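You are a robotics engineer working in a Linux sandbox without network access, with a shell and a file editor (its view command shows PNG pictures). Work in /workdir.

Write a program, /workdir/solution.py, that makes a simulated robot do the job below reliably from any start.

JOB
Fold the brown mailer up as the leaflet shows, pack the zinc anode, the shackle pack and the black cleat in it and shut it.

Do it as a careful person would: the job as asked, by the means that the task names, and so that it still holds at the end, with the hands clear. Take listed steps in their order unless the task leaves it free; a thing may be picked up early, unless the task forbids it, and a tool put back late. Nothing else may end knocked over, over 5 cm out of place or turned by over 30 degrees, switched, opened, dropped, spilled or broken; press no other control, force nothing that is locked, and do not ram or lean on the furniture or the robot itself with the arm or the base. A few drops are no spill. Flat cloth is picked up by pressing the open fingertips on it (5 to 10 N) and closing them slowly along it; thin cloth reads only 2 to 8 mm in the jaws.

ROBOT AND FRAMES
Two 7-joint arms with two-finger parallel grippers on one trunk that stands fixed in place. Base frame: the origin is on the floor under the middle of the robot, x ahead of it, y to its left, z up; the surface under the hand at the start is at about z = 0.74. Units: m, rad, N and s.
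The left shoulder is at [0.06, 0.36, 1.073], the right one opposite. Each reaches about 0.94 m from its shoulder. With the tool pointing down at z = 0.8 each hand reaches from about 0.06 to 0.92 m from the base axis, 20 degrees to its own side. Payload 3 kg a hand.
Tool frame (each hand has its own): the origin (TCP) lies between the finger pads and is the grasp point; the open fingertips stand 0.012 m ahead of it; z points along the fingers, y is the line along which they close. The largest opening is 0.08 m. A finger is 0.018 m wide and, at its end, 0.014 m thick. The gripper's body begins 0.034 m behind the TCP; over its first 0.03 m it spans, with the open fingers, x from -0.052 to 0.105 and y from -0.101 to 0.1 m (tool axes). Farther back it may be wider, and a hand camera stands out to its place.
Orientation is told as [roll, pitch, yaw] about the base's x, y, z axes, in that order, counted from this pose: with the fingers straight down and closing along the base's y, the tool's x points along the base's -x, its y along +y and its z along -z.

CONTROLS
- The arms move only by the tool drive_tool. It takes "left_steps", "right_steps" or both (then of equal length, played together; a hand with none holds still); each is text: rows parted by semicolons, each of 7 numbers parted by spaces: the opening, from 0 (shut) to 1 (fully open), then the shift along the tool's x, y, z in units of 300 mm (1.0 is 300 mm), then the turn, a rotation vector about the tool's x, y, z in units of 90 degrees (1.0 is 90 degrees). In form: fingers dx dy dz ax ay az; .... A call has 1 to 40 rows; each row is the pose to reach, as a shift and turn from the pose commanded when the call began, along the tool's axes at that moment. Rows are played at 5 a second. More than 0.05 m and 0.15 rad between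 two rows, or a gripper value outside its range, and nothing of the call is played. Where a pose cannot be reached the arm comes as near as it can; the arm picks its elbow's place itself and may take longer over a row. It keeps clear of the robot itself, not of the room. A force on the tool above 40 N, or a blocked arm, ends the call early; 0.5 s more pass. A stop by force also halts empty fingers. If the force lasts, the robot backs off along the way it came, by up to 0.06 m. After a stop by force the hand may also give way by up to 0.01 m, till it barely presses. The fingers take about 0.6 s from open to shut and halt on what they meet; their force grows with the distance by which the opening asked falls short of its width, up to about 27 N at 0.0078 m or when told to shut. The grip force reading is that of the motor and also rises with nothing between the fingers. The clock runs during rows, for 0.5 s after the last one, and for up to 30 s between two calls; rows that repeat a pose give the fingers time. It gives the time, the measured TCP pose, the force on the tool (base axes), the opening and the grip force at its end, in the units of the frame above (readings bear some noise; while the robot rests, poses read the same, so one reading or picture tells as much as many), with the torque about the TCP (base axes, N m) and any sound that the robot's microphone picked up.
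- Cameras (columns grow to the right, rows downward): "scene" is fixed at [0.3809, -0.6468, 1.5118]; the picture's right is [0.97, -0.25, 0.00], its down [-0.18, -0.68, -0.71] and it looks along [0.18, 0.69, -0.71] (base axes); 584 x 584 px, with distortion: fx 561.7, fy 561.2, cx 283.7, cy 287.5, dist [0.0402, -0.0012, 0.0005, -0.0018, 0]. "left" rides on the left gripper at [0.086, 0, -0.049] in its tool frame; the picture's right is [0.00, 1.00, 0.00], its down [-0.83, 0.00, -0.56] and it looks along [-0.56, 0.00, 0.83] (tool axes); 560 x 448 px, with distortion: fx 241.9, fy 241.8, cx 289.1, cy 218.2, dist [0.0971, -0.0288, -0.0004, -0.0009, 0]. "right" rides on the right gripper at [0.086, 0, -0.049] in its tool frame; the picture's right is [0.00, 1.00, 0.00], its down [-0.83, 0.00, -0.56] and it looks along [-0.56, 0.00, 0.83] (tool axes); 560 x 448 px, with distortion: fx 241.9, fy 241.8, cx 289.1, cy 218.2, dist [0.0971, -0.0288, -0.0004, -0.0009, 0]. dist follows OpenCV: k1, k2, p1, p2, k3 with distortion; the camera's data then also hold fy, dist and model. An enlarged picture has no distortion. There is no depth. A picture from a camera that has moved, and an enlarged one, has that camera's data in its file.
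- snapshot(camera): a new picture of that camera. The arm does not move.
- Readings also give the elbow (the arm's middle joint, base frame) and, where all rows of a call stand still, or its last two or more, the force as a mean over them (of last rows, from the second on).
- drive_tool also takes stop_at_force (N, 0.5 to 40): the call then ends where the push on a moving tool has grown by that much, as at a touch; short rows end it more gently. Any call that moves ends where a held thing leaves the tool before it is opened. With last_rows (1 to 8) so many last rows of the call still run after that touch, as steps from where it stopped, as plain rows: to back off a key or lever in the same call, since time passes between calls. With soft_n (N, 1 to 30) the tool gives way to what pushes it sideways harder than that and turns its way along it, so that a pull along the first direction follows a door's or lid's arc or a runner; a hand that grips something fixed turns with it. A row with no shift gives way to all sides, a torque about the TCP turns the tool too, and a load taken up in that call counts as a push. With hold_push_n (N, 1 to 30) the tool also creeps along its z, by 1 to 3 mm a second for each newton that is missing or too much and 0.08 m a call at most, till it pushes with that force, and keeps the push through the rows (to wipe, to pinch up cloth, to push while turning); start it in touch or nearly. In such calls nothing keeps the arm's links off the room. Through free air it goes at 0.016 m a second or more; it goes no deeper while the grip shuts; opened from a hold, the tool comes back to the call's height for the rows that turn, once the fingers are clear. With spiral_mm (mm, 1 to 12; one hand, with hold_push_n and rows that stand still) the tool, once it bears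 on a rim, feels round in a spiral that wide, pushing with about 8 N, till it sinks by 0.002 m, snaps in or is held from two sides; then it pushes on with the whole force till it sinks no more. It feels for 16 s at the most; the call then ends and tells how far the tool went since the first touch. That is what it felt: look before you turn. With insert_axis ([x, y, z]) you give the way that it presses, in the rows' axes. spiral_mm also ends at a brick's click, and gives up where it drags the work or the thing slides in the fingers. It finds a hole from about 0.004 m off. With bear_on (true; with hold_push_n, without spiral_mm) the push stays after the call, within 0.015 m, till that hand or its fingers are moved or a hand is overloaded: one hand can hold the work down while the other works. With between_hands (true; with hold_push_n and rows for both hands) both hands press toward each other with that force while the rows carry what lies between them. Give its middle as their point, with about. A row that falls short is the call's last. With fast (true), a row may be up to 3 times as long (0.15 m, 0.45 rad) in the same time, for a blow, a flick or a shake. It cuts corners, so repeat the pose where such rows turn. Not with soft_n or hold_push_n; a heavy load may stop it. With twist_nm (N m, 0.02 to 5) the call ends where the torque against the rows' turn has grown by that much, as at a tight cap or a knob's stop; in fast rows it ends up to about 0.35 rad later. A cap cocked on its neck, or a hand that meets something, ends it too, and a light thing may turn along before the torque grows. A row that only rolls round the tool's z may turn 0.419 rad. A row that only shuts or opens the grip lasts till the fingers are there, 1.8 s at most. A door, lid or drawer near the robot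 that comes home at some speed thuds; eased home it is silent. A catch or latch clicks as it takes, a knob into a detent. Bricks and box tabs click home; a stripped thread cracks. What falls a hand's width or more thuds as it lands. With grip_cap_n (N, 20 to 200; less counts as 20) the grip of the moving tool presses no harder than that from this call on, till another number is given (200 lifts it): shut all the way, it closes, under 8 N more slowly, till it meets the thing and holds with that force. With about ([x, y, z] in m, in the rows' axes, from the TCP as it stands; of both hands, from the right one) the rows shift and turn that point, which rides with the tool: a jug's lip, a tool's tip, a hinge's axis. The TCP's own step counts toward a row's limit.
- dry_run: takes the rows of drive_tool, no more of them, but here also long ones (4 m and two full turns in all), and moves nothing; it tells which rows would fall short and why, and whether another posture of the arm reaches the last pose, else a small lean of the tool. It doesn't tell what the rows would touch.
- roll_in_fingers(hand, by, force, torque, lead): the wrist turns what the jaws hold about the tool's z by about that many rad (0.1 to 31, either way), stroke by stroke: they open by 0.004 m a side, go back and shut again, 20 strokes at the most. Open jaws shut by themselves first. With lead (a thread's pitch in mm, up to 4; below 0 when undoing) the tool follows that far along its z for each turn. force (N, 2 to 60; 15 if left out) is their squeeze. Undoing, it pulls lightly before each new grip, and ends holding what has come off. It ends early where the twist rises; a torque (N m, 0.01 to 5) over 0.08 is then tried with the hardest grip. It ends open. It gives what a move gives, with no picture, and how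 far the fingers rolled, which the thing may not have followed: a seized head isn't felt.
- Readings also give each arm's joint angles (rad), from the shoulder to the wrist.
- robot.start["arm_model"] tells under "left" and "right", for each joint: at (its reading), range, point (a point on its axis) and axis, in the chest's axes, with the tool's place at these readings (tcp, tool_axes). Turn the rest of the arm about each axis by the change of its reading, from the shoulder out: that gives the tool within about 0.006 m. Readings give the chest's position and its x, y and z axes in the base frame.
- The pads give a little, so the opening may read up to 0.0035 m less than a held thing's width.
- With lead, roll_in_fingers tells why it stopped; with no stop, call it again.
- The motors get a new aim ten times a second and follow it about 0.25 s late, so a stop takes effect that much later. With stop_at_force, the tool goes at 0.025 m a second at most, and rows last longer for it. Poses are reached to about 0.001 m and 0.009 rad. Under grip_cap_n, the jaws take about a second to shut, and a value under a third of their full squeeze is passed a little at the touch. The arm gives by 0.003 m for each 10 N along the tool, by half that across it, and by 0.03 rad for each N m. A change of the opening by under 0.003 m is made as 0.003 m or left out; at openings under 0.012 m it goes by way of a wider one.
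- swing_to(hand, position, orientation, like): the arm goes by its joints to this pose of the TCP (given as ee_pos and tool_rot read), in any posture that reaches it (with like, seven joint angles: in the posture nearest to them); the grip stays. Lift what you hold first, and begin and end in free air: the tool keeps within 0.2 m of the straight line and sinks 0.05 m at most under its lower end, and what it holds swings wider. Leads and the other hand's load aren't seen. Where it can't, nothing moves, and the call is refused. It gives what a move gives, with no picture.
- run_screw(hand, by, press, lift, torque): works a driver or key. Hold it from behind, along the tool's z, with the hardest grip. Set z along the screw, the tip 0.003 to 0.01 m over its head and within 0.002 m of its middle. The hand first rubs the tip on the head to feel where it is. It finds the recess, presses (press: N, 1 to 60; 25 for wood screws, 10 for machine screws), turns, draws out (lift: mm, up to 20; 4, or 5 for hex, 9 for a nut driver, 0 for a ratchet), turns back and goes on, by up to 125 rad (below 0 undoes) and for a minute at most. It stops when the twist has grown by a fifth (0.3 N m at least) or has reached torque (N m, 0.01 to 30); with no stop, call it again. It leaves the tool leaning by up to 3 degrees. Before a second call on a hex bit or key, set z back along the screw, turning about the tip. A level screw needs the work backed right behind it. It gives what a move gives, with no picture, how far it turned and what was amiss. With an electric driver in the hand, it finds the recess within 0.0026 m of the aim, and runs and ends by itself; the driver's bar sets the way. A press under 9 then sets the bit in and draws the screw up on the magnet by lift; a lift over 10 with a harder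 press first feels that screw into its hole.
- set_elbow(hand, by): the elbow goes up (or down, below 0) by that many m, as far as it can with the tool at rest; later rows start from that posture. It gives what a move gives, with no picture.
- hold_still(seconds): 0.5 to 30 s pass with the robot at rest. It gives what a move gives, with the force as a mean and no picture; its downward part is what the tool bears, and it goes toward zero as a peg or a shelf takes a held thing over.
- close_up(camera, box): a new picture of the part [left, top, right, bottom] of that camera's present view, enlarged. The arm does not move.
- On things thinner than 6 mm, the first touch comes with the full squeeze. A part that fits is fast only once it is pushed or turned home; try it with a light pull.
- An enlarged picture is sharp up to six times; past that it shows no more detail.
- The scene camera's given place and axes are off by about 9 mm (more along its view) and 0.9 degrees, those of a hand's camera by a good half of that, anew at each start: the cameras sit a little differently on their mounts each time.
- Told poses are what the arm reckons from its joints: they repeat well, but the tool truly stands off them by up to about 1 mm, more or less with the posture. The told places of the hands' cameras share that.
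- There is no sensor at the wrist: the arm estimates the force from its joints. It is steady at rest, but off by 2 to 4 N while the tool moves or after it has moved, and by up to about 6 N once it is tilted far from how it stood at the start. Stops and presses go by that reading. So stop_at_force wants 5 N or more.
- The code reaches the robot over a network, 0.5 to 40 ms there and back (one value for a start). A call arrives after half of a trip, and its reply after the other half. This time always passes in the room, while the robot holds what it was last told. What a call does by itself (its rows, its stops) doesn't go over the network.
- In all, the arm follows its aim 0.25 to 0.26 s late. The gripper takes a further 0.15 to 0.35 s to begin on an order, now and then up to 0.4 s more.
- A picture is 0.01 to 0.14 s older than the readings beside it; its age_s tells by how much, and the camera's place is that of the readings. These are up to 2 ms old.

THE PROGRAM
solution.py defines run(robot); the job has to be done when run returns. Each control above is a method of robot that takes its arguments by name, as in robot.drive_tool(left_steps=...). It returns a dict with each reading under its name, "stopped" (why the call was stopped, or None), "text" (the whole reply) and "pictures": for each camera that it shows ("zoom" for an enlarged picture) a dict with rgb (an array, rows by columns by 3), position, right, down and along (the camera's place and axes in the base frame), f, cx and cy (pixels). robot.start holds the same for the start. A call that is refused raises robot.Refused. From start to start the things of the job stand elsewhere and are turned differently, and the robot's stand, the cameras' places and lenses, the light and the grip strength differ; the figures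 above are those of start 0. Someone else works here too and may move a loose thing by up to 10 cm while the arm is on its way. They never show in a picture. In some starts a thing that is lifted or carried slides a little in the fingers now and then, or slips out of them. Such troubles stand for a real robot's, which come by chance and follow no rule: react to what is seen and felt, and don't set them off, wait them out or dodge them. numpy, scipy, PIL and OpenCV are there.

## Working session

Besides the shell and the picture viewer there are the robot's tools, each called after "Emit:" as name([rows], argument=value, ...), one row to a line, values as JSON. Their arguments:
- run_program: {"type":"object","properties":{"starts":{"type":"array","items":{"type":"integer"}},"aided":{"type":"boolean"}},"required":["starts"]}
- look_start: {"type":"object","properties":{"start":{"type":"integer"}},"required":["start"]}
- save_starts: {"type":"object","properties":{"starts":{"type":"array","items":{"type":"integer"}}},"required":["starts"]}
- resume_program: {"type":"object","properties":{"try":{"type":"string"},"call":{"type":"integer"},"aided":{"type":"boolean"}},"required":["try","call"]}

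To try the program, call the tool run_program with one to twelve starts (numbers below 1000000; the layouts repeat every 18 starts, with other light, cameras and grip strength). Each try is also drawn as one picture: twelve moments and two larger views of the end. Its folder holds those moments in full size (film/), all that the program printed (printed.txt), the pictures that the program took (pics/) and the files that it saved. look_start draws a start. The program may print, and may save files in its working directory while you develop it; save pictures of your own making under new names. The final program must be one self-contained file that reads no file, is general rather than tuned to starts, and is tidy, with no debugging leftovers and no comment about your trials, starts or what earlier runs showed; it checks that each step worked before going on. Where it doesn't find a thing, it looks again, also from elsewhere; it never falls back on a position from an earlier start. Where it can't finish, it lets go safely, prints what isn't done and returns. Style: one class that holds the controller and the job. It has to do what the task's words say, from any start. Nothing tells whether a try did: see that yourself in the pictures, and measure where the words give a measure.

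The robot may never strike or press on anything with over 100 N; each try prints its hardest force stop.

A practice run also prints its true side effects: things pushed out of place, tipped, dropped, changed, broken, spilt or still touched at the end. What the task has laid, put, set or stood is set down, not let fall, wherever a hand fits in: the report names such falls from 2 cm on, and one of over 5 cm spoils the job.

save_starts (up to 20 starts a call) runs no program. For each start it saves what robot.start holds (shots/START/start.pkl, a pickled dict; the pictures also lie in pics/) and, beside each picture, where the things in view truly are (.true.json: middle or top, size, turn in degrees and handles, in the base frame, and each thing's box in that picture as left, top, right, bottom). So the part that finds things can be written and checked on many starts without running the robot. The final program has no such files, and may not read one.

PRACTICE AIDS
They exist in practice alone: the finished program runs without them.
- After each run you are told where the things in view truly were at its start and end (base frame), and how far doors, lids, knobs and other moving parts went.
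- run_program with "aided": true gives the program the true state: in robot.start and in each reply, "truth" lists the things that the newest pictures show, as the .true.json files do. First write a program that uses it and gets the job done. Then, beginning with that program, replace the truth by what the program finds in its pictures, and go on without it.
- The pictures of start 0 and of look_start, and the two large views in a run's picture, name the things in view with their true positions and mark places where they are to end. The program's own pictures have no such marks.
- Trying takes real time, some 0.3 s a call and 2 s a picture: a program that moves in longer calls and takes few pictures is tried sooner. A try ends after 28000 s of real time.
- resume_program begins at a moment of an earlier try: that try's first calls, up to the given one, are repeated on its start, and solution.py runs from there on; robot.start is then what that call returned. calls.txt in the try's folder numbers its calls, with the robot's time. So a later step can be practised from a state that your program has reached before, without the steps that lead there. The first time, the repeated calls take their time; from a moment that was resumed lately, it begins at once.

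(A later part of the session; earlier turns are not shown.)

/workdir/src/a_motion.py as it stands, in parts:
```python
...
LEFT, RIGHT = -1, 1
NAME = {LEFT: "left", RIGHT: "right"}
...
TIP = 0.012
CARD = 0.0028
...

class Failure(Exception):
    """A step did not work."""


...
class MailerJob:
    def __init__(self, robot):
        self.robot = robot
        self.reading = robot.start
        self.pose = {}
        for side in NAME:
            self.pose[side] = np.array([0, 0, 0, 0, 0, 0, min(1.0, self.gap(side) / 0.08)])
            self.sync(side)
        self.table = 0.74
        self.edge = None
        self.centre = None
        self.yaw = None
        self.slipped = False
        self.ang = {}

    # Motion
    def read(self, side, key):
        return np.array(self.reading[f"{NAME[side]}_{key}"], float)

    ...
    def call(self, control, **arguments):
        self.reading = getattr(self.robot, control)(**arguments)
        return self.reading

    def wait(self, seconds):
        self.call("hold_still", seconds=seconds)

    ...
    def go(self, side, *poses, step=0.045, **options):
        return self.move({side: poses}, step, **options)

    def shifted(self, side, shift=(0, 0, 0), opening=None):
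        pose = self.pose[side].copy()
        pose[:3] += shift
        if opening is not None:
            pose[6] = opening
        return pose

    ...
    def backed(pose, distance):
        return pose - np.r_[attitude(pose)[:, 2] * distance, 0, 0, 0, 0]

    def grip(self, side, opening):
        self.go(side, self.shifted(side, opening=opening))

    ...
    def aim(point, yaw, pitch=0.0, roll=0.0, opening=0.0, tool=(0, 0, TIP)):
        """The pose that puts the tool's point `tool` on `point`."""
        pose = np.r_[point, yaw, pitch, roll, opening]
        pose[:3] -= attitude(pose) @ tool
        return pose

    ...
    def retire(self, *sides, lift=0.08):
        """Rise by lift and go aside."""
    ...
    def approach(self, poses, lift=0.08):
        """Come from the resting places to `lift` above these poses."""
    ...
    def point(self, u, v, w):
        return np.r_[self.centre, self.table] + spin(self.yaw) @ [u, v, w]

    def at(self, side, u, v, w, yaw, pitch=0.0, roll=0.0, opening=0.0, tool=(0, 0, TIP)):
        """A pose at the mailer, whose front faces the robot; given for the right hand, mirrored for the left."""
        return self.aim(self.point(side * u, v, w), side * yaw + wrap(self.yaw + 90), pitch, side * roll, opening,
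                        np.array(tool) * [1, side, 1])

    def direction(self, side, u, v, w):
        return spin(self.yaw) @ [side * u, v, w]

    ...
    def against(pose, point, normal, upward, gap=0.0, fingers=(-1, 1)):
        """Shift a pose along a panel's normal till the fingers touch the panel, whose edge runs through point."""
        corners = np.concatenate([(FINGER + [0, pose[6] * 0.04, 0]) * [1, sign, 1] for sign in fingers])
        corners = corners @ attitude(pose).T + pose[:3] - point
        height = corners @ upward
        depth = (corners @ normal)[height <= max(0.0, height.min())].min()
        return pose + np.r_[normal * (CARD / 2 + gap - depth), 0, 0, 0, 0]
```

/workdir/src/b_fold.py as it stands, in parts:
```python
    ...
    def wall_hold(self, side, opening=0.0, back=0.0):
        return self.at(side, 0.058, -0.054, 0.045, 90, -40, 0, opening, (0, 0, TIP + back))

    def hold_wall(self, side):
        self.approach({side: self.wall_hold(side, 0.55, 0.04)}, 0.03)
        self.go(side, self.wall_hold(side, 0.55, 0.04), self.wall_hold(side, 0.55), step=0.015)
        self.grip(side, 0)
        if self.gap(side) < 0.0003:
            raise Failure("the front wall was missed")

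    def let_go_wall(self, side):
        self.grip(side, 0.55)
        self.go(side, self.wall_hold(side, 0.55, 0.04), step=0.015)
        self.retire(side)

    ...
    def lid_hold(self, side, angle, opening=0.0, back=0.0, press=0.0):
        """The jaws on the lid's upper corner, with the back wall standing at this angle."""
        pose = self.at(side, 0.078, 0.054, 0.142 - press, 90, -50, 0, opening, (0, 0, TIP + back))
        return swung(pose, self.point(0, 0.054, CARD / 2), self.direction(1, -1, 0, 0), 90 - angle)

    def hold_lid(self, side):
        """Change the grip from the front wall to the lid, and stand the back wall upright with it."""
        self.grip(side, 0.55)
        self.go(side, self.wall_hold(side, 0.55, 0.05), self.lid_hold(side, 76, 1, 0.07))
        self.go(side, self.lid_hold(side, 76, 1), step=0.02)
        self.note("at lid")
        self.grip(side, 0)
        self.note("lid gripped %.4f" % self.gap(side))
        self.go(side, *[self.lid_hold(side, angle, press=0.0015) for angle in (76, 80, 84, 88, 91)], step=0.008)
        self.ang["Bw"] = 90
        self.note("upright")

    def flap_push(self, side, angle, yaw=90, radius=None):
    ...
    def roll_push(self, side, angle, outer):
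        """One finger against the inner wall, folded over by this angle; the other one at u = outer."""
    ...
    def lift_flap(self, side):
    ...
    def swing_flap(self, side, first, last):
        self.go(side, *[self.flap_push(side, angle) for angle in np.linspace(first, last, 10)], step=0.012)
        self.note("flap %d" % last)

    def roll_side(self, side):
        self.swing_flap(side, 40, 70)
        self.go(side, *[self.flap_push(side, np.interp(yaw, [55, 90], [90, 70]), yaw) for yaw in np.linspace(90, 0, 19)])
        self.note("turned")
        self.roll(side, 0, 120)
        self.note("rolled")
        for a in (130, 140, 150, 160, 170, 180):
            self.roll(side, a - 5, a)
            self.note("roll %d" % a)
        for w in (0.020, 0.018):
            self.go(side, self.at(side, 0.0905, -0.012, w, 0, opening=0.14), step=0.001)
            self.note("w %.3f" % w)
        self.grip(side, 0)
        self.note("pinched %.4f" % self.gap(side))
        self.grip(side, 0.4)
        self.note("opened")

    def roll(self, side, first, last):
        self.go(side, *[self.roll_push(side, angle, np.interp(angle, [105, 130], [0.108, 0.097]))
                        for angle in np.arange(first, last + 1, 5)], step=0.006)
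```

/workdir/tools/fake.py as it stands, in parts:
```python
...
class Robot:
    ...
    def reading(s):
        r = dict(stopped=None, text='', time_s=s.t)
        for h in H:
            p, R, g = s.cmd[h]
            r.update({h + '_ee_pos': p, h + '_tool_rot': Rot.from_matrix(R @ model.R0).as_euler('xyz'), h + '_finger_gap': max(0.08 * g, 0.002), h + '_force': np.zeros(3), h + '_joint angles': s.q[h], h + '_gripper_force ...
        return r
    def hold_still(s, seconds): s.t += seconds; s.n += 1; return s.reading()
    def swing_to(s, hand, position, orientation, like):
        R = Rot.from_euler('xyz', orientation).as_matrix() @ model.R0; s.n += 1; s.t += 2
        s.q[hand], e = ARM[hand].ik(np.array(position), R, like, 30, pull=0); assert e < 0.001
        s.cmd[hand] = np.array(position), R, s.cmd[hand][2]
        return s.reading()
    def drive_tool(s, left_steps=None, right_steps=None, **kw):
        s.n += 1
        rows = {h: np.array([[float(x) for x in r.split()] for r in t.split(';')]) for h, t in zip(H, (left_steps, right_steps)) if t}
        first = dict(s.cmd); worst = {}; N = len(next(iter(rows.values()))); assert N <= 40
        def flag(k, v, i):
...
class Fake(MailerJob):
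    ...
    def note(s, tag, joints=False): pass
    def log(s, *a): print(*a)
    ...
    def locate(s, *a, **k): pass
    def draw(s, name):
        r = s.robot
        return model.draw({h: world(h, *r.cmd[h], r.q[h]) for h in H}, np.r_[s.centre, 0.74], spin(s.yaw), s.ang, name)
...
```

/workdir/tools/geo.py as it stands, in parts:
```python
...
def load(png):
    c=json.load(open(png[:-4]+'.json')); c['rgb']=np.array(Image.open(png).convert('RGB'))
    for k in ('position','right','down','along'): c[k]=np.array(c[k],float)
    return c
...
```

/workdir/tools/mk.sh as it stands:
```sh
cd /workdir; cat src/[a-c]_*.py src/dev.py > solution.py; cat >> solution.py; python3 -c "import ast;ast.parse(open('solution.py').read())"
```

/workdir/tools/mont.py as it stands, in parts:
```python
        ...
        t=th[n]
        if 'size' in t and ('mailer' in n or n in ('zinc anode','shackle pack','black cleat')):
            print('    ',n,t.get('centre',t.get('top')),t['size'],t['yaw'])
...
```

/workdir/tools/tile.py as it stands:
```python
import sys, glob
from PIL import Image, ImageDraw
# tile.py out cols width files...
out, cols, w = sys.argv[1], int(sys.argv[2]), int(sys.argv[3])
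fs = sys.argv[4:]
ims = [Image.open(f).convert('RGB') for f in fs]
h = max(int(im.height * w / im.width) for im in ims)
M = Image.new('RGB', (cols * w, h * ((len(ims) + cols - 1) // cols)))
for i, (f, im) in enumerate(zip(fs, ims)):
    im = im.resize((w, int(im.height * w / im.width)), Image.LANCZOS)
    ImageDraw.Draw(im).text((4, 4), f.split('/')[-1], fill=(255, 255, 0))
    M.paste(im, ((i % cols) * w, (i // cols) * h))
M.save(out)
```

```bash
cd /workdir; ls runs/043_start0/pics; python3 tools/tile.py /tmp/c.png 3 560 runs/043_start0/pics/*_left.png runs/043_start0/pics/*_right.png  runs/043_start0/pics/00[1-9]_scene.png; cat tools/geo.py; cat runs/043_start0/pics/*_right.json | head -60
```

```text
000_left.json
000_left.png
000_right.json
000_right.png
000_scene.json
000_scene.png
002_left.json
002_left.png
003_right.json
003_right.png
004_scene.json
004_scene.png
006_right.json
006_right.png
009_right.json
009_right.png
011_right.json
011_right.png
import numpy as np, cv2, json
from PIL import Image
def load(png):
    c=json.load(open(png[:-4]+'.json')); c['rgb']=np.array(Image.open(png).convert('RGB'))
    for k in ('position','right','down','along'): c[k]=np.array(c[k],float)
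    return c
def project(c,P):
    P=np.asarray(P,float)-c['position']
    z=P@c['along']; x=P@c['right']/z; y=P@c['down']/z
    if c.get('dist') is not None:
        k1,k2,p1,p2,k3=c['dist']; r2=x*x+y*y; g=1+k1*r2+k2*r2*r2+k3*r2**3
        x,y=x*g+2*p1*x*y+p2*(r2+2*x*x), y*g+p1*(r2+2*y*y)+2*p2*x*y
    return np.stack([c['f']*x+c['cx'],c.get('fy',c['f'])*y+c['cy']],-1)
def rectify(c,ctr,yaw,ur,vr,res,z):
    u=np.arange(ur[0],ur[1],res); v=np.arange(vr[1],vr[0],-res)
    U,V=np.meshgrid(u,v); co,si=np.cos(yaw),np.sin(yaw)
    P=np.stack([ctr[0]+co*U-si*V,ctr[1]+si*U+co*V,np.full_like(U,z)],-1)
    px=project(c,P).astype(np.float32)
    return cv2.remap(c['rgb'],px[...,0],px[...,1],cv2.INTER_LINEAR)
{"position": [0.4093, -0.1745, 1.1132], "right": [-0.0005, 1.0, -0.0006], "down": [0.828, 0.0008, 0.5607], "along": [0.5607, -0.0002, -0.828], "f": 241.9, "cx": 289.1, "cy": 218.2, "fy": 241.8, "dist": [0.0971, -0.0288, -0.0004, -0.0009, 0], "model": "radial", "age_s": 0.099}{"position": [0.4996, -0.3003, 1.0996], "right": [-0.8666, 0.4991, -0.0005], "down": [0.499, 0.8666, 0.0052], "along": [0.0031, 0.0042, -1.0], "f": 241.9, "cx": 289.1, "cy": 218.2, "fy": 241.8, "dist": [0.0971, -0.0288, -0.0004, -0.0009, 0], "model": "radial", "age_s": 0.097}{"position": [0.5314, -0.0022, 1.0993], "right": [-0.0016, 1.0, 0.0035], "down": [1.0, 0.0016, -0.0003], "along": [-0.0003, 0.0035, -1.0], "f": 241.9, "cx": 289.1, "cy": 218.2, "fy": 241.8, "dist": [0.0971, -0.0288, -0.0004, -0.0009, 0], "model": "radial", "age_s": 0.095}{"position": [0.5507, -0.032, 1.0692], "right": [-1.0, -0.0037, 0.0023], "down": [-0.0033, 0.9868, 0.162], "along": [-0.0029, 0.162, -0.9868], "f": 241.9, "cx": 289.1, "cy": 218.2, "fy": 241.8, "dist": [0.0971, -0.0288, -0.0004, -0.0009, 0], "model": "radial", "age_s":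 0.103}{"position": [0.6002, -0.0003, 1.0685], "right": [-0.0887, -0.996, 0.0004], "down": [-0.983, 0.0875, 0.1615], "along": [-0.1608, 0.0139, -0.9869], "f": 241.9, "cx": 289.1, "cy": 218.2, "fy": 241.8, "dist": [0.0971, -0.0288, -0.0004, -0.0009, 0], "model": "radial", "age_s": 0.114}
```

View /tmp/c.png

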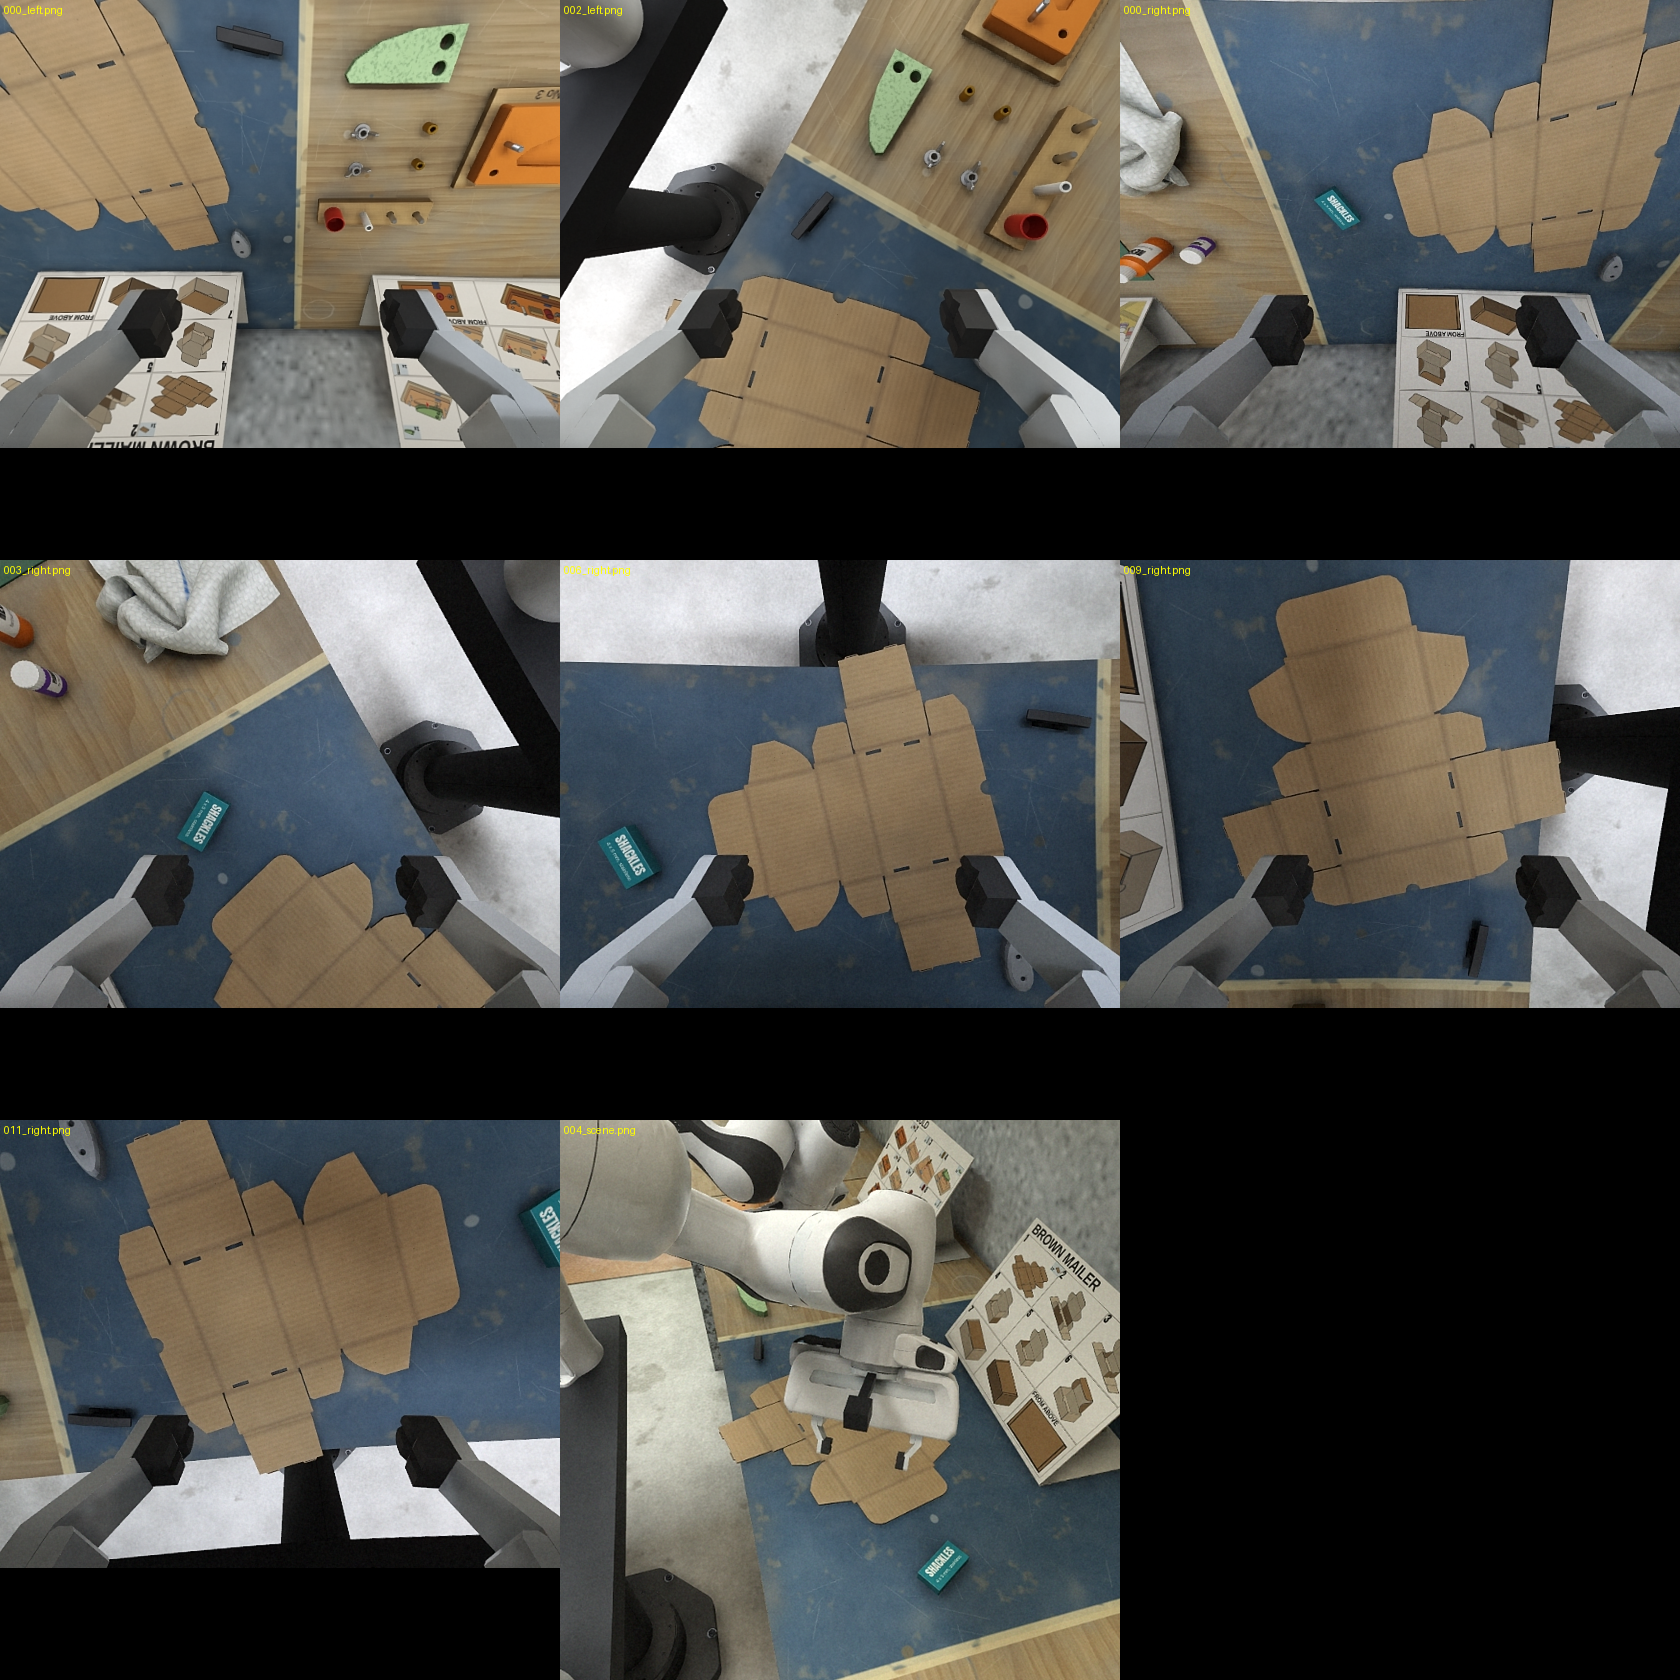

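```bash
cd /workdir; python3 - <<'E'
import json
t=json.load(open('runs/043_start0/truth.json'))
for n in ('zinc anode','black cleat','shackle pack'): print(t.get(n))
s=open('src/b_fold.py').read()
i=s.index('    def roll_side')
s=s[:i]+'''    def roll_side(self, side):
        self.swing_flap(side, 40, 70)
        self.go(side, *[self.flap_push(side, np.interp(yaw, [55, 90], [90, 70]), yaw) for yaw in np.linspace(90, 0, 13)])
        self.note("turned")
        self.go(side, *[self.roll_push(side, angle, np.interp(angle, [105, 130], [0.108, 0.097])) for angle in range(0, 161, 5)], step=0.006)
        self.note("rolled")

        def jaws(u, w, gap):
            return self.at(side, u, -0.014, w, 0, opening=gap / 0.08)

        self.clicks = 0
        self.go(side, jaws(0.0875, 0.027, 0.019), jaws(0.091, 0.029, 0.0107), jaws(0.091, 0.029, 0.0107), step=0.002)
        self.note("closed")
        for u in (0.091, 0.093, 0.089):
            self.go(side, jaws(u, 0.028, 0.0107), jaws(u, 0.017, 0.0107), step=0.002)
            self.note("seated")
            if self.clicks >= 2:
                break
        self.go(side, jaws(0.09, 0.022, 0.035))
        self.go(side, jaws(0.09, 0.08, 0.035), step=0.02)
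        self.retire(side, lift=0.02)
        self.note("side done")

    def let_go_lid(self, side):
        self.go(side, self.lid_hold(side, 89, 0.4))
        self.go(side, self.lid_hold(side, 89, 0.4, 0.06), step=0.02)
        self.retire(side, lift=0.02)
'''
s=s.replace("return self.at(side, 0.058, -0.054, 0.045, 90, -40","return self.at(side, 0.054, -0.054, 0.045, 90, -40")
s=s.replace('''[self.lid_hold(side, angle, press=0.0015) for angle in (76, 80, 84, 88, 91)]''','''[self.lid_hold(side, angle, press=0.0035) for angle in (76, 80, 84, 87, 90)]''')
open('src/b_fold.py','w').write(s)
s=open('src/a_motion.py').read()
s=s.replace('''        self.slipped = False
        self.ang''','''        self.slipped = False
        self.clicks = 0
        self.ang''')
s=s.replace('''(**arguments)
        return self.reading''','''(**arguments)
        self.clicks += sum(line.count("click") for line in self.reading["text"].splitlines() if line.startswith("heard"))
        return self.reading''')
s=s.replace('''

class Failure''','''
ITEMS = {"zinc anode": (0.072, 0.034, 0.016, -0.009), "shackle pack": (0.075, 0.04, 0.016, 0.034), "black cleat": (0.08, 0.022, 0.017, -0.043)}


class Failure''',1)
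open('src/a_motion.py','w').write(s)
s=open('src/dev.py').read()
s=s.replace('''        return r
    def snap''','''        return r
    def move(s, paths, step=0.045, **o):
        r = MailerJob.move(s, paths, step, **o)
        for h in paths:
            e = s.read(h, 'ee_pos') - s.pose[h][:3]
            if np.linalg.norm(e) > 0.0025: s.log('#%d off %s' % (s.n, NAME[h]), (e * 1e3).round(1), s.read(h, 'force'))
        return r
    def find(s, name):
        t = s.th[name]
        return np.array(t['centre'][:2]), t['yaw']
    def snap''')
open('src/dev.py','w').write(s)
E
cat > src/c_pack.py <<'E'

    # Packing

    def pick(self, name):
        centre, heading = self.find(name)
        side = LEFT if centre[1] > self.centre[1] else RIGHT
        yaw = side * ((side * heading + 50) % 180 - 50)
        pose = self.aim(np.r_[centre, self.table + 0.006], yaw, opening=(ITEMS[name][1] + 0.03) / 0.08, tool=(-0.008, 0, TIP))
        self.approach({side: pose}, 0.05)
        self.go(side, pose, step=0.015)
        self.grip(side, 0)
        self.note("gripped %.4f" % self.gap(side))
        self.go(side, self.shifted(side, (0, 0, 0.085)), step=0.02)
        self.note("lifted %.4f" % self.gap(side))
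        return side

    def pack(self, name):
        side = self.pick(name)
        width, u = self.gap(side), side * ITEMS[name][3]
        self.go(side, self.at(side, 0.26, -0.03, 0.095, 0), self.at(side, u, -0.012, 0.095, 0), step=0.03)
        self.go(side, self.at(side, u, -0.003, 0.075, 0), self.at(side, u, -0.003, 0.03, 0), step=0.015)
        self.go(side, self.at(side, u, -0.003, 0.0205, 0), step=0.004)
        self.note("lowered %.4f" % self.gap(side))
        self.grip(side, (width + 0.008) / 0.08)
        self.go(side, self.shifted(side, (0, 0, 0.03)), self.shifted(side, (-0.02, 0, 0.07)), step=0.02)
        self.retire(side, lift=0.0)

    # The lid

    def wing_push(self, side, angle, gap=0.0):
        """The front finger against the wing, folded by this angle; the rear finger stays behind the lid."""
        turn = np.radians(angle)
        along, normal = self.direction(side, np.cos(turn), -np.sin(turn), 0), self.direction(side, np.sin(turn), np.cos(turn), 0)
        radius = np.interp(angle, [90, 130], [0.037, 0.034])
        pose = self.at(side, 0.082 + radius * np.cos(turn), 0.054 - radius * np.sin(turn), 0.12, 90, -65, 0, 0.65,
                       (-0.0075, 0.026 + np.interp(angle, [70, 110], [0.012, 0]), TIP))
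        return self.against(pose, self.point(side * 0.082, 0.054, 0.12) + 0.053 * along, normal, along, gap, (side,))

    def fold_wing(self, side):
        start = self.wing_push(side, 0, 0.012)
        self.go(side, self.backed(start, 0.05), start)
        self.note("behind")
        for a in (45, 90, 135):
            self.go(side, *[self.wing_push(side, angle) for angle in np.linspace(a - 45, a, 7)], step=0.008)
            self.note("wing %d" % a)
            self.ang["LR"[side > 0] + "lidwg"] = a
        pose = self.pose[side].copy()
        pose[:2] += self.direction(1, 0, 1, 0)[:2] * (self.direction(1, 0, 1, 0) @ (self.point(0, 0.0554, 0) - pose[:3]))
        for gap in (0.03, 0.02, 0.015, 0.011, 0.007):
            self.go(side, np.r_[pose[:3] - self.direction(1, 0, gap / 2, 0) * (gap < 0.031) * 1.0, pose[3:6], gap / 0.08], step=0.004)
            self.note("wing gap %.4f %.0f N" % (self.gap(side), self.read(side, "gripper_force")))
        self.ang["LR"[side > 0] + "lidwg"] = 170

    def let_go_wing(self, side):
        self.go(side, self.wing_push(side, 135), step=0.008)
        self.go(side, *[self.wing_push(side, angle) for angle in (120, 105, 90)], self.backed(self.wing_push(side, 90), 0.03), step=0.012)
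        self.ang["LR"[side > 0] + "lidwg"] = 92
        self.note("wing done")

    def tuck_push(self, side, lid, tuck, gap=0.0):
        """The fingertips against the tuck, with lid and tuck folded by these angles; they roll on it without sliding."""
        first, second = np.radians(lid), np.radians(lid + tuck)
        pitch = np.interp(lid + tuck, [10, 60], [0, -12])
        edge, radius = (0.0075, 0.045) if lid + tuck < 90 - pitch else (-0.0075, 0.03)
        v, w = 0.054 - 0.1055 * np.sin(first), 0.0639 + 0.1055 * np.cos(first)
        pose = self.at(side, 0.025, v - radius * np.sin(second), w + radius * np.cos(second), 0, pitch, tool=(edge, 0, TIP))
        along = self.direction(1, 0, -np.sin(second), np.cos(second))
        return self.against(pose, self.point(0, v, w) + 0.055 * along, self.direction(1, 0, np.cos(second), np.sin(second)), along, gap)

    def lid_push(self, side, lid):
        turn = np.radians(lid)
        return self.at(side, 0.0, 0.054 - 0.088 * np.sin(turn), 0.0639 + CARD / 2 + 0.088 * np.cos(turn), 0, tool=(-0.0075, 0, TIP))

    def fold_tuck(self, side):
        start = self.tuck_push(side, 0, 0, 0.01)
        self.approach({side: start}, 0.04)
        self.go(side, start, step=0.02)
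        for a in (38, 76, 113):
            self.go(side, *[self.tuck_push(side, 0, angle) for angle in np.linspace(a - 38, a, 6)], step=0.008)
            self.ang["tuck"] = a
            self.note("tuck %d" % a)

    def lower_lid(self, side):
        for a in range(10, 71, 10):
            self.ang["lid"] = a
            self.go(side, *[self.tuck_push(side, angle, 113) for angle in (a - 7, a - 3, a)], step=0.007)
            self.note("lid %d" % a)
        self.ang["tuck"] = 100
        self.go(side, self.tuck_push(side, 70, 113, 0.02), step=0.005)
        self.note("tuck let go")
        self.go(side, self.shifted(side, (0, 0, 0.07)), self.lid_push(side, 55), step=0.03)
        for a in (70, 80, 86, 91):
            self.ang["lid"] = a
            self.go(side, self.lid_push(side, a), step=0.006)
            self.note("shut %d" % a)
        self.wait(3)
        self.go(side, self.shifted(side, (0, 0, 0.03)), step=0.01)
        self.retire(side)
        self.note("shut")
E
cat > /tmp/t11.py <<'E'
import sys; sys.path.insert(0,'/workdir/tools')
from fake import *
d=Fake(0.41,0); d.centre=np.array([0.535,0]); d.yaw=-90
d.find=lambda n:{'zinc anode':(np.array([0.696,0.238]),-20),'shackle pack':(np.array([0.526,-0.354]),-173),'black cleat':(np.array([0.597,0.279]),119)}[n]
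d.ang=dict(Fw=90,Bw=90,LFe=90,RFe=86,LBe=90,RBe=82,Low=90,Lwt=90,Liw=90)
d.robot.quiet=True; d.retire(LEFT,RIGHT); d.robot.quiet=False
print('hold'); d.hold_wall(LEFT)
d.robot.quiet=True;d.lift_flap(RIGHT); d.ang.update(Row=90,Rwt=90,Riw=90,RFe=90,RBe=90); d.roll_side(RIGHT); d.robot.quiet=False
d.let_go_wall(LEFT); t=d.robot.t
for n in ITEMS: print(n); d.pack(n)
print(d.robot.t-t)
d.robot.lim=0.006; d.robot.fing=False
d.approach({RIGHT:d.lid_hold(RIGHT,89,0.4,0.06),LEFT:d.backed(d.wing_push(LEFT,0,0.012),0.05)},0.02)
d.go(RIGHT,d.lid_hold(RIGHT,89,0.4)); d.grip(RIGHT,0)
print('lwing'); d.fold_wing(LEFT); d.draw('/tmp/a.png'); print(d.robot.q)
d.go(RIGHT,d.lid_hold(RIGHT,89,0.4)); d.go(RIGHT,d.lid_hold(RIGHT,89,0.4,0.07))
print('rwing'); d.fold_wing(RIGHT); d.let_go_wing(RIGHT); d.retire(RIGHT,lift=0.02)
print('tuck'); d.fold_tuck(RIGHT); d.draw('/tmp/b.png'); d.let_go_wing(LEFT); d.retire(LEFT,lift=0.0)
d.lower_lid(RIGHT); print(d.robot.t-t)
E
python3 /tmp/t11.py; python3 tools/tile.py /tmp/c.png 1 1260 /tmp/a.png /tmp/b.png
```

```text
{'name': 'zinc anode', 'centre': [0.785, 0.22, 0.748], 'size': [0.072, 0.034, 0.016], 'yaw': -169.0, 'tilt': 0, 'foot_top_z': [0.74, 0.756]}
{'name': 'black cleat', 'centre': [0.457, 0.272, 0.748], 'size': [0.08, 0.022, 0.017], 'yaw': -100.0, 'tilt': 0, 'foot_top_z': [0.74, 0.757]}
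{'name': 'shackle pack', 'centre': [0.643, -0.305, 0.748], 'size': [0.075, 0.04, 0.016], 'yaw': 30.0, 'tilt': 0, 'foot_top_z': [0.74, 0.756]}
hold
zinc anode
#32 pack (3 rows): l.body-Low 2@2, l.body-Lwt 1@2, l.body-Liw 2@2, l.body-Row 1@2, l.body-Rwt 1@2, l.body-Riw 1@2
#33 pack>grip (1 rows): l.body-Low 2@0, l.body-Lwt 1@0, l.body-Liw 2@0, l.body-Row 1@0, l.body-Rwt 1@0, l.body-Riw 1@0
shackle pack
#43 pack (3 rows): r.body-Row 1@2, r.body-Rwt 1@2, r.body-Riw 1@2
#44 pack>grip (1 rows): r.body-Row 1@0, r.body-Rwt 1@0, r.body-Riw 1@0
black cleat
#54 pack (3 rows): l.body-Low 1@2, l.body-Lwt 1@2, l.body-Liw 1@2
#55 pack>grip (1 rows): l.body-Low 1@0, l.body-Lwt 1@0, l.body-Liw 1@0
55.59999999999999
lwing
#65 fold_wing (7 rows): l.body-Llidwg 2@6
{'left': array([ 0.039,  0.548,  0.246,  2.084,  1.485,  0.962, -2.551]), 'right': array([ 0.188,  0.408,  0.135,  2.114,  1.271,  0.818, -2.274])}
rwing
#76 fold_wing (7 rows): r.body-Rlidwg 2@6
tuck
131.49999999999991
```

```bash
cd /workdir; cat > /tmp/job.py <<'E'
def job(d):
    d.centre=np.array([0.541,-0.001]); d.yaw=-90; d.edge=0.41; d.lane=0
    d.pose[LEFT][6]=0.5; d.pose[RIGHT][6]=0
    for n,c,y in (('zinc anode',[0.696,0.238],-20),('shackle pack',[0.526,-0.354],-173),('black cleat',[0.597,0.279],119)): d.th.setdefault(n,dict(centre=c,yaw=y))
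    d.go(LEFT,d.shifted(LEFT,(0,0,0.06)),step=0.02); d.retire(LEFT,lift=0.02)
    d.let_go_lid(RIGHT); d.locate()
    d.hold_wall(LEFT); d.note('held'); d.lift_flap(RIGHT); d.roll_side(RIGHT); d.let_go_wall(LEFT); d.locate()
    for n in ITEMS: d.pack(n); d.snap('scene'); d.log(d.th[n])
    d.locate()
    d.approach({RIGHT:d.lid_hold(RIGHT,89,0.4,0.06),LEFT:d.backed(d.wing_push(LEFT,0,0.012),0.05)},0.02)
    d.go(RIGHT,d.lid_hold(RIGHT,89,0.4)); d.grip(RIGHT,0); d.note('lid held')
    d.fold_wing(LEFT)
    d.go(RIGHT,d.lid_hold(RIGHT,89,0.4)); d.go(RIGHT,d.lid_hold(RIGHT,89,0.4,0.07))
    d.fold_wing(RIGHT); d.wait(6); d.let_go_wing(RIGHT); d.retire(RIGHT,lift=0.02)
    d.fold_tuck(RIGHT); d.let_go_wing(LEFT); d.retire(LEFT,lift=0.0); d.snap('scene')
    d.lower_lid(RIGHT); d.snap('scene'); d.wait(5); d.snap('scene'); d.note('end')
E
bash tools/mk.sh < /tmp/job.py; tail -3 runs/045_start16/calls.txt
```

```text
179 396.9 s snapshot
180 398.1 s drive_tool
181 398.2 s snapshot
```

Emit:
resume_program(try="045_start16", call=181, aided=true)

```text
start 16: the program ran to its end; ended at 624 s after 126 calls; force stops 0; side effects: none; picture: runs/046_start16/film.png
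truly, at the start (base frame, m): brown mailer middle [0.592, -0.08, 0.741], turned 120.0 degrees; zinc anode middle [0.696, 0.234, 0.748], turned -20.0 degrees; brown mailer inside top [0.589, -0.082, 0.743], turned 120.0 degrees; shackle pack middle [0.526, -0.354, 0.748], turned -173.0 degrees; black cleat middle [0.597, 0.279, 0.748], turned 119.0 degrees; brown mailer right front ear middle [0.608, 0.061, 0.741], turned to -0.0 degrees (shut 90.0, open 0.0); red pouring cup middle [0.755, 0.398, 0.77], turned -90.0 degrees; brown mailer right inner wall middle [0.496, 0.089, 0.741], turned to 0.0 degrees (shut 90.0, open 0.0); brown mailer right wall top middle [0.513, 0.059, 0.741], turned to 0.0 degrees (shut 90.0, open 0.0); brown mailer left outer wall middle [0.654, -0.188, 0.741], turned to -0.0 degrees (shut 90.0, open 0.0); brown mailer left wall top middle [0.671, -0.219, 0.741], turned to 0.0 degrees (shut 90.0, open 0.0); brown mailer left back ear middle [0.576, -0.22, 0.741], turned to 0.0 degrees (shut 90.0, open 0.0); wing nut middle [0.615, 0.43, 0.751], turned -90.0 degrees; brown mailer left inner wall middle [0.688, -0.248, 0.741], turned to 0.0 degrees (shut 90.0, open 0.0); wing nut middle [0.675, 0.43, 0.751], turned -75.0 degrees; brown mailer right outer wall middle [0.53, 0.029, 0.741], turned to -0.0 degrees (shut 90.0, open 0.0)
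truly, at the end (base frame, m): brown mailer middle [0.588, -0.009, 0.741], turned -90.0 degrees; zinc anode middle [0.579, 0.005, 0.751], turned -5.0 degrees; brown mailer inside top [0.592, -0.009, 0.743], turned -90.0 degrees; shackle pack middle [0.579, -0.036, 0.751], turned 175.0 degrees; black cleat middle [0.583, 0.043, 0.751], turned 179.0 degrees; brown mailer right lid wing middle [0.609, -0.112, 0.845], turned to 22.1 degrees (shut 90.0, open 0.0); brown mailer right wall top middle [0.588, -0.147, 0.789], turned to 54.3 degrees (shut 90.0, open 0.0); brown mailer right inner wall middle [0.588, -0.116, 0.8], turned to 66.0 degrees (shut 90.0, open 0.0); brown mailer left lid wing middle [0.597, 0.068, 0.837], turned to 103.2 degrees (shut 90.0, open 0.0); brown mailer right front ear middle [0.558, -0.1, 0.772], turned to 85.9 degrees (shut 90.0, open 0.0); brown mailer left wall top middle [0.588, 0.082, 0.805], turned to 84.0 degrees (shut 90.0, open 0.0); brown mailer tuck flap middle [0.561, -0.009, 0.893], turned to 59.1 degrees (shut 90.0, open 0.0); brown mailer right outer wall middle [0.588, -0.125, 0.764], turned to 44.1 degrees (shut 90.0, open 0.0); brown mailer left front ear middle [0.558, 0.082, 0.772], turned to 89.5 degrees (shut 90.0, open 0.0); brown mailer left outer wall middle [0.588, 0.085, 0.773], turned to 89.6 degrees (shut 90.0, open 0.0); brown mailer left inner wall middle [0.588, 0.078, 0.774], turned to 95.3 degrees (shut 90.0, open 0.0)
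truly, parts that move: brown mailer right front ear turns from 90 (shut) to 0 (open) degrees: -0 at the start, -0 to 89.7 on the way, 85.9 at the end; brown mailer right inner wall turns from 90 (shut) to 0 (open) degrees: 0 at the start, 0 to 108.7 on the way, 66 at the end; brown mailer right wall top turns from 90 (shut) to 0 (open) degrees: 0 at the start, -0.2 to 98.6 on the way, 54.3 at the end; brown mailer left outer wall turns from 90 (shut) to 0 (open) degrees: -0 at the start, -0 to 89.6 on the way, 89.6 at the end; brown mailer left wall top turns from 90 (shut) to 0 (open) degrees: 0 at the start, 0 to 95.8 on the way, 84 at the end; brown mailer left back ear turns from 90 (shut) to 0 (open) degrees: 0 at the start, 0 to 89.5 on the way, 89.5 at the end; brown mailer left inner wall turns from 90 (shut) to 0 (open) degrees: 0 at the start, 0 to 102.3 on the way, 95.3 at the end; brown mailer right outer wall turns from 90 (shut) to 0 (open) degrees: -0 at the start, -0 to 90.2 on the way, 44.1 at the end
```

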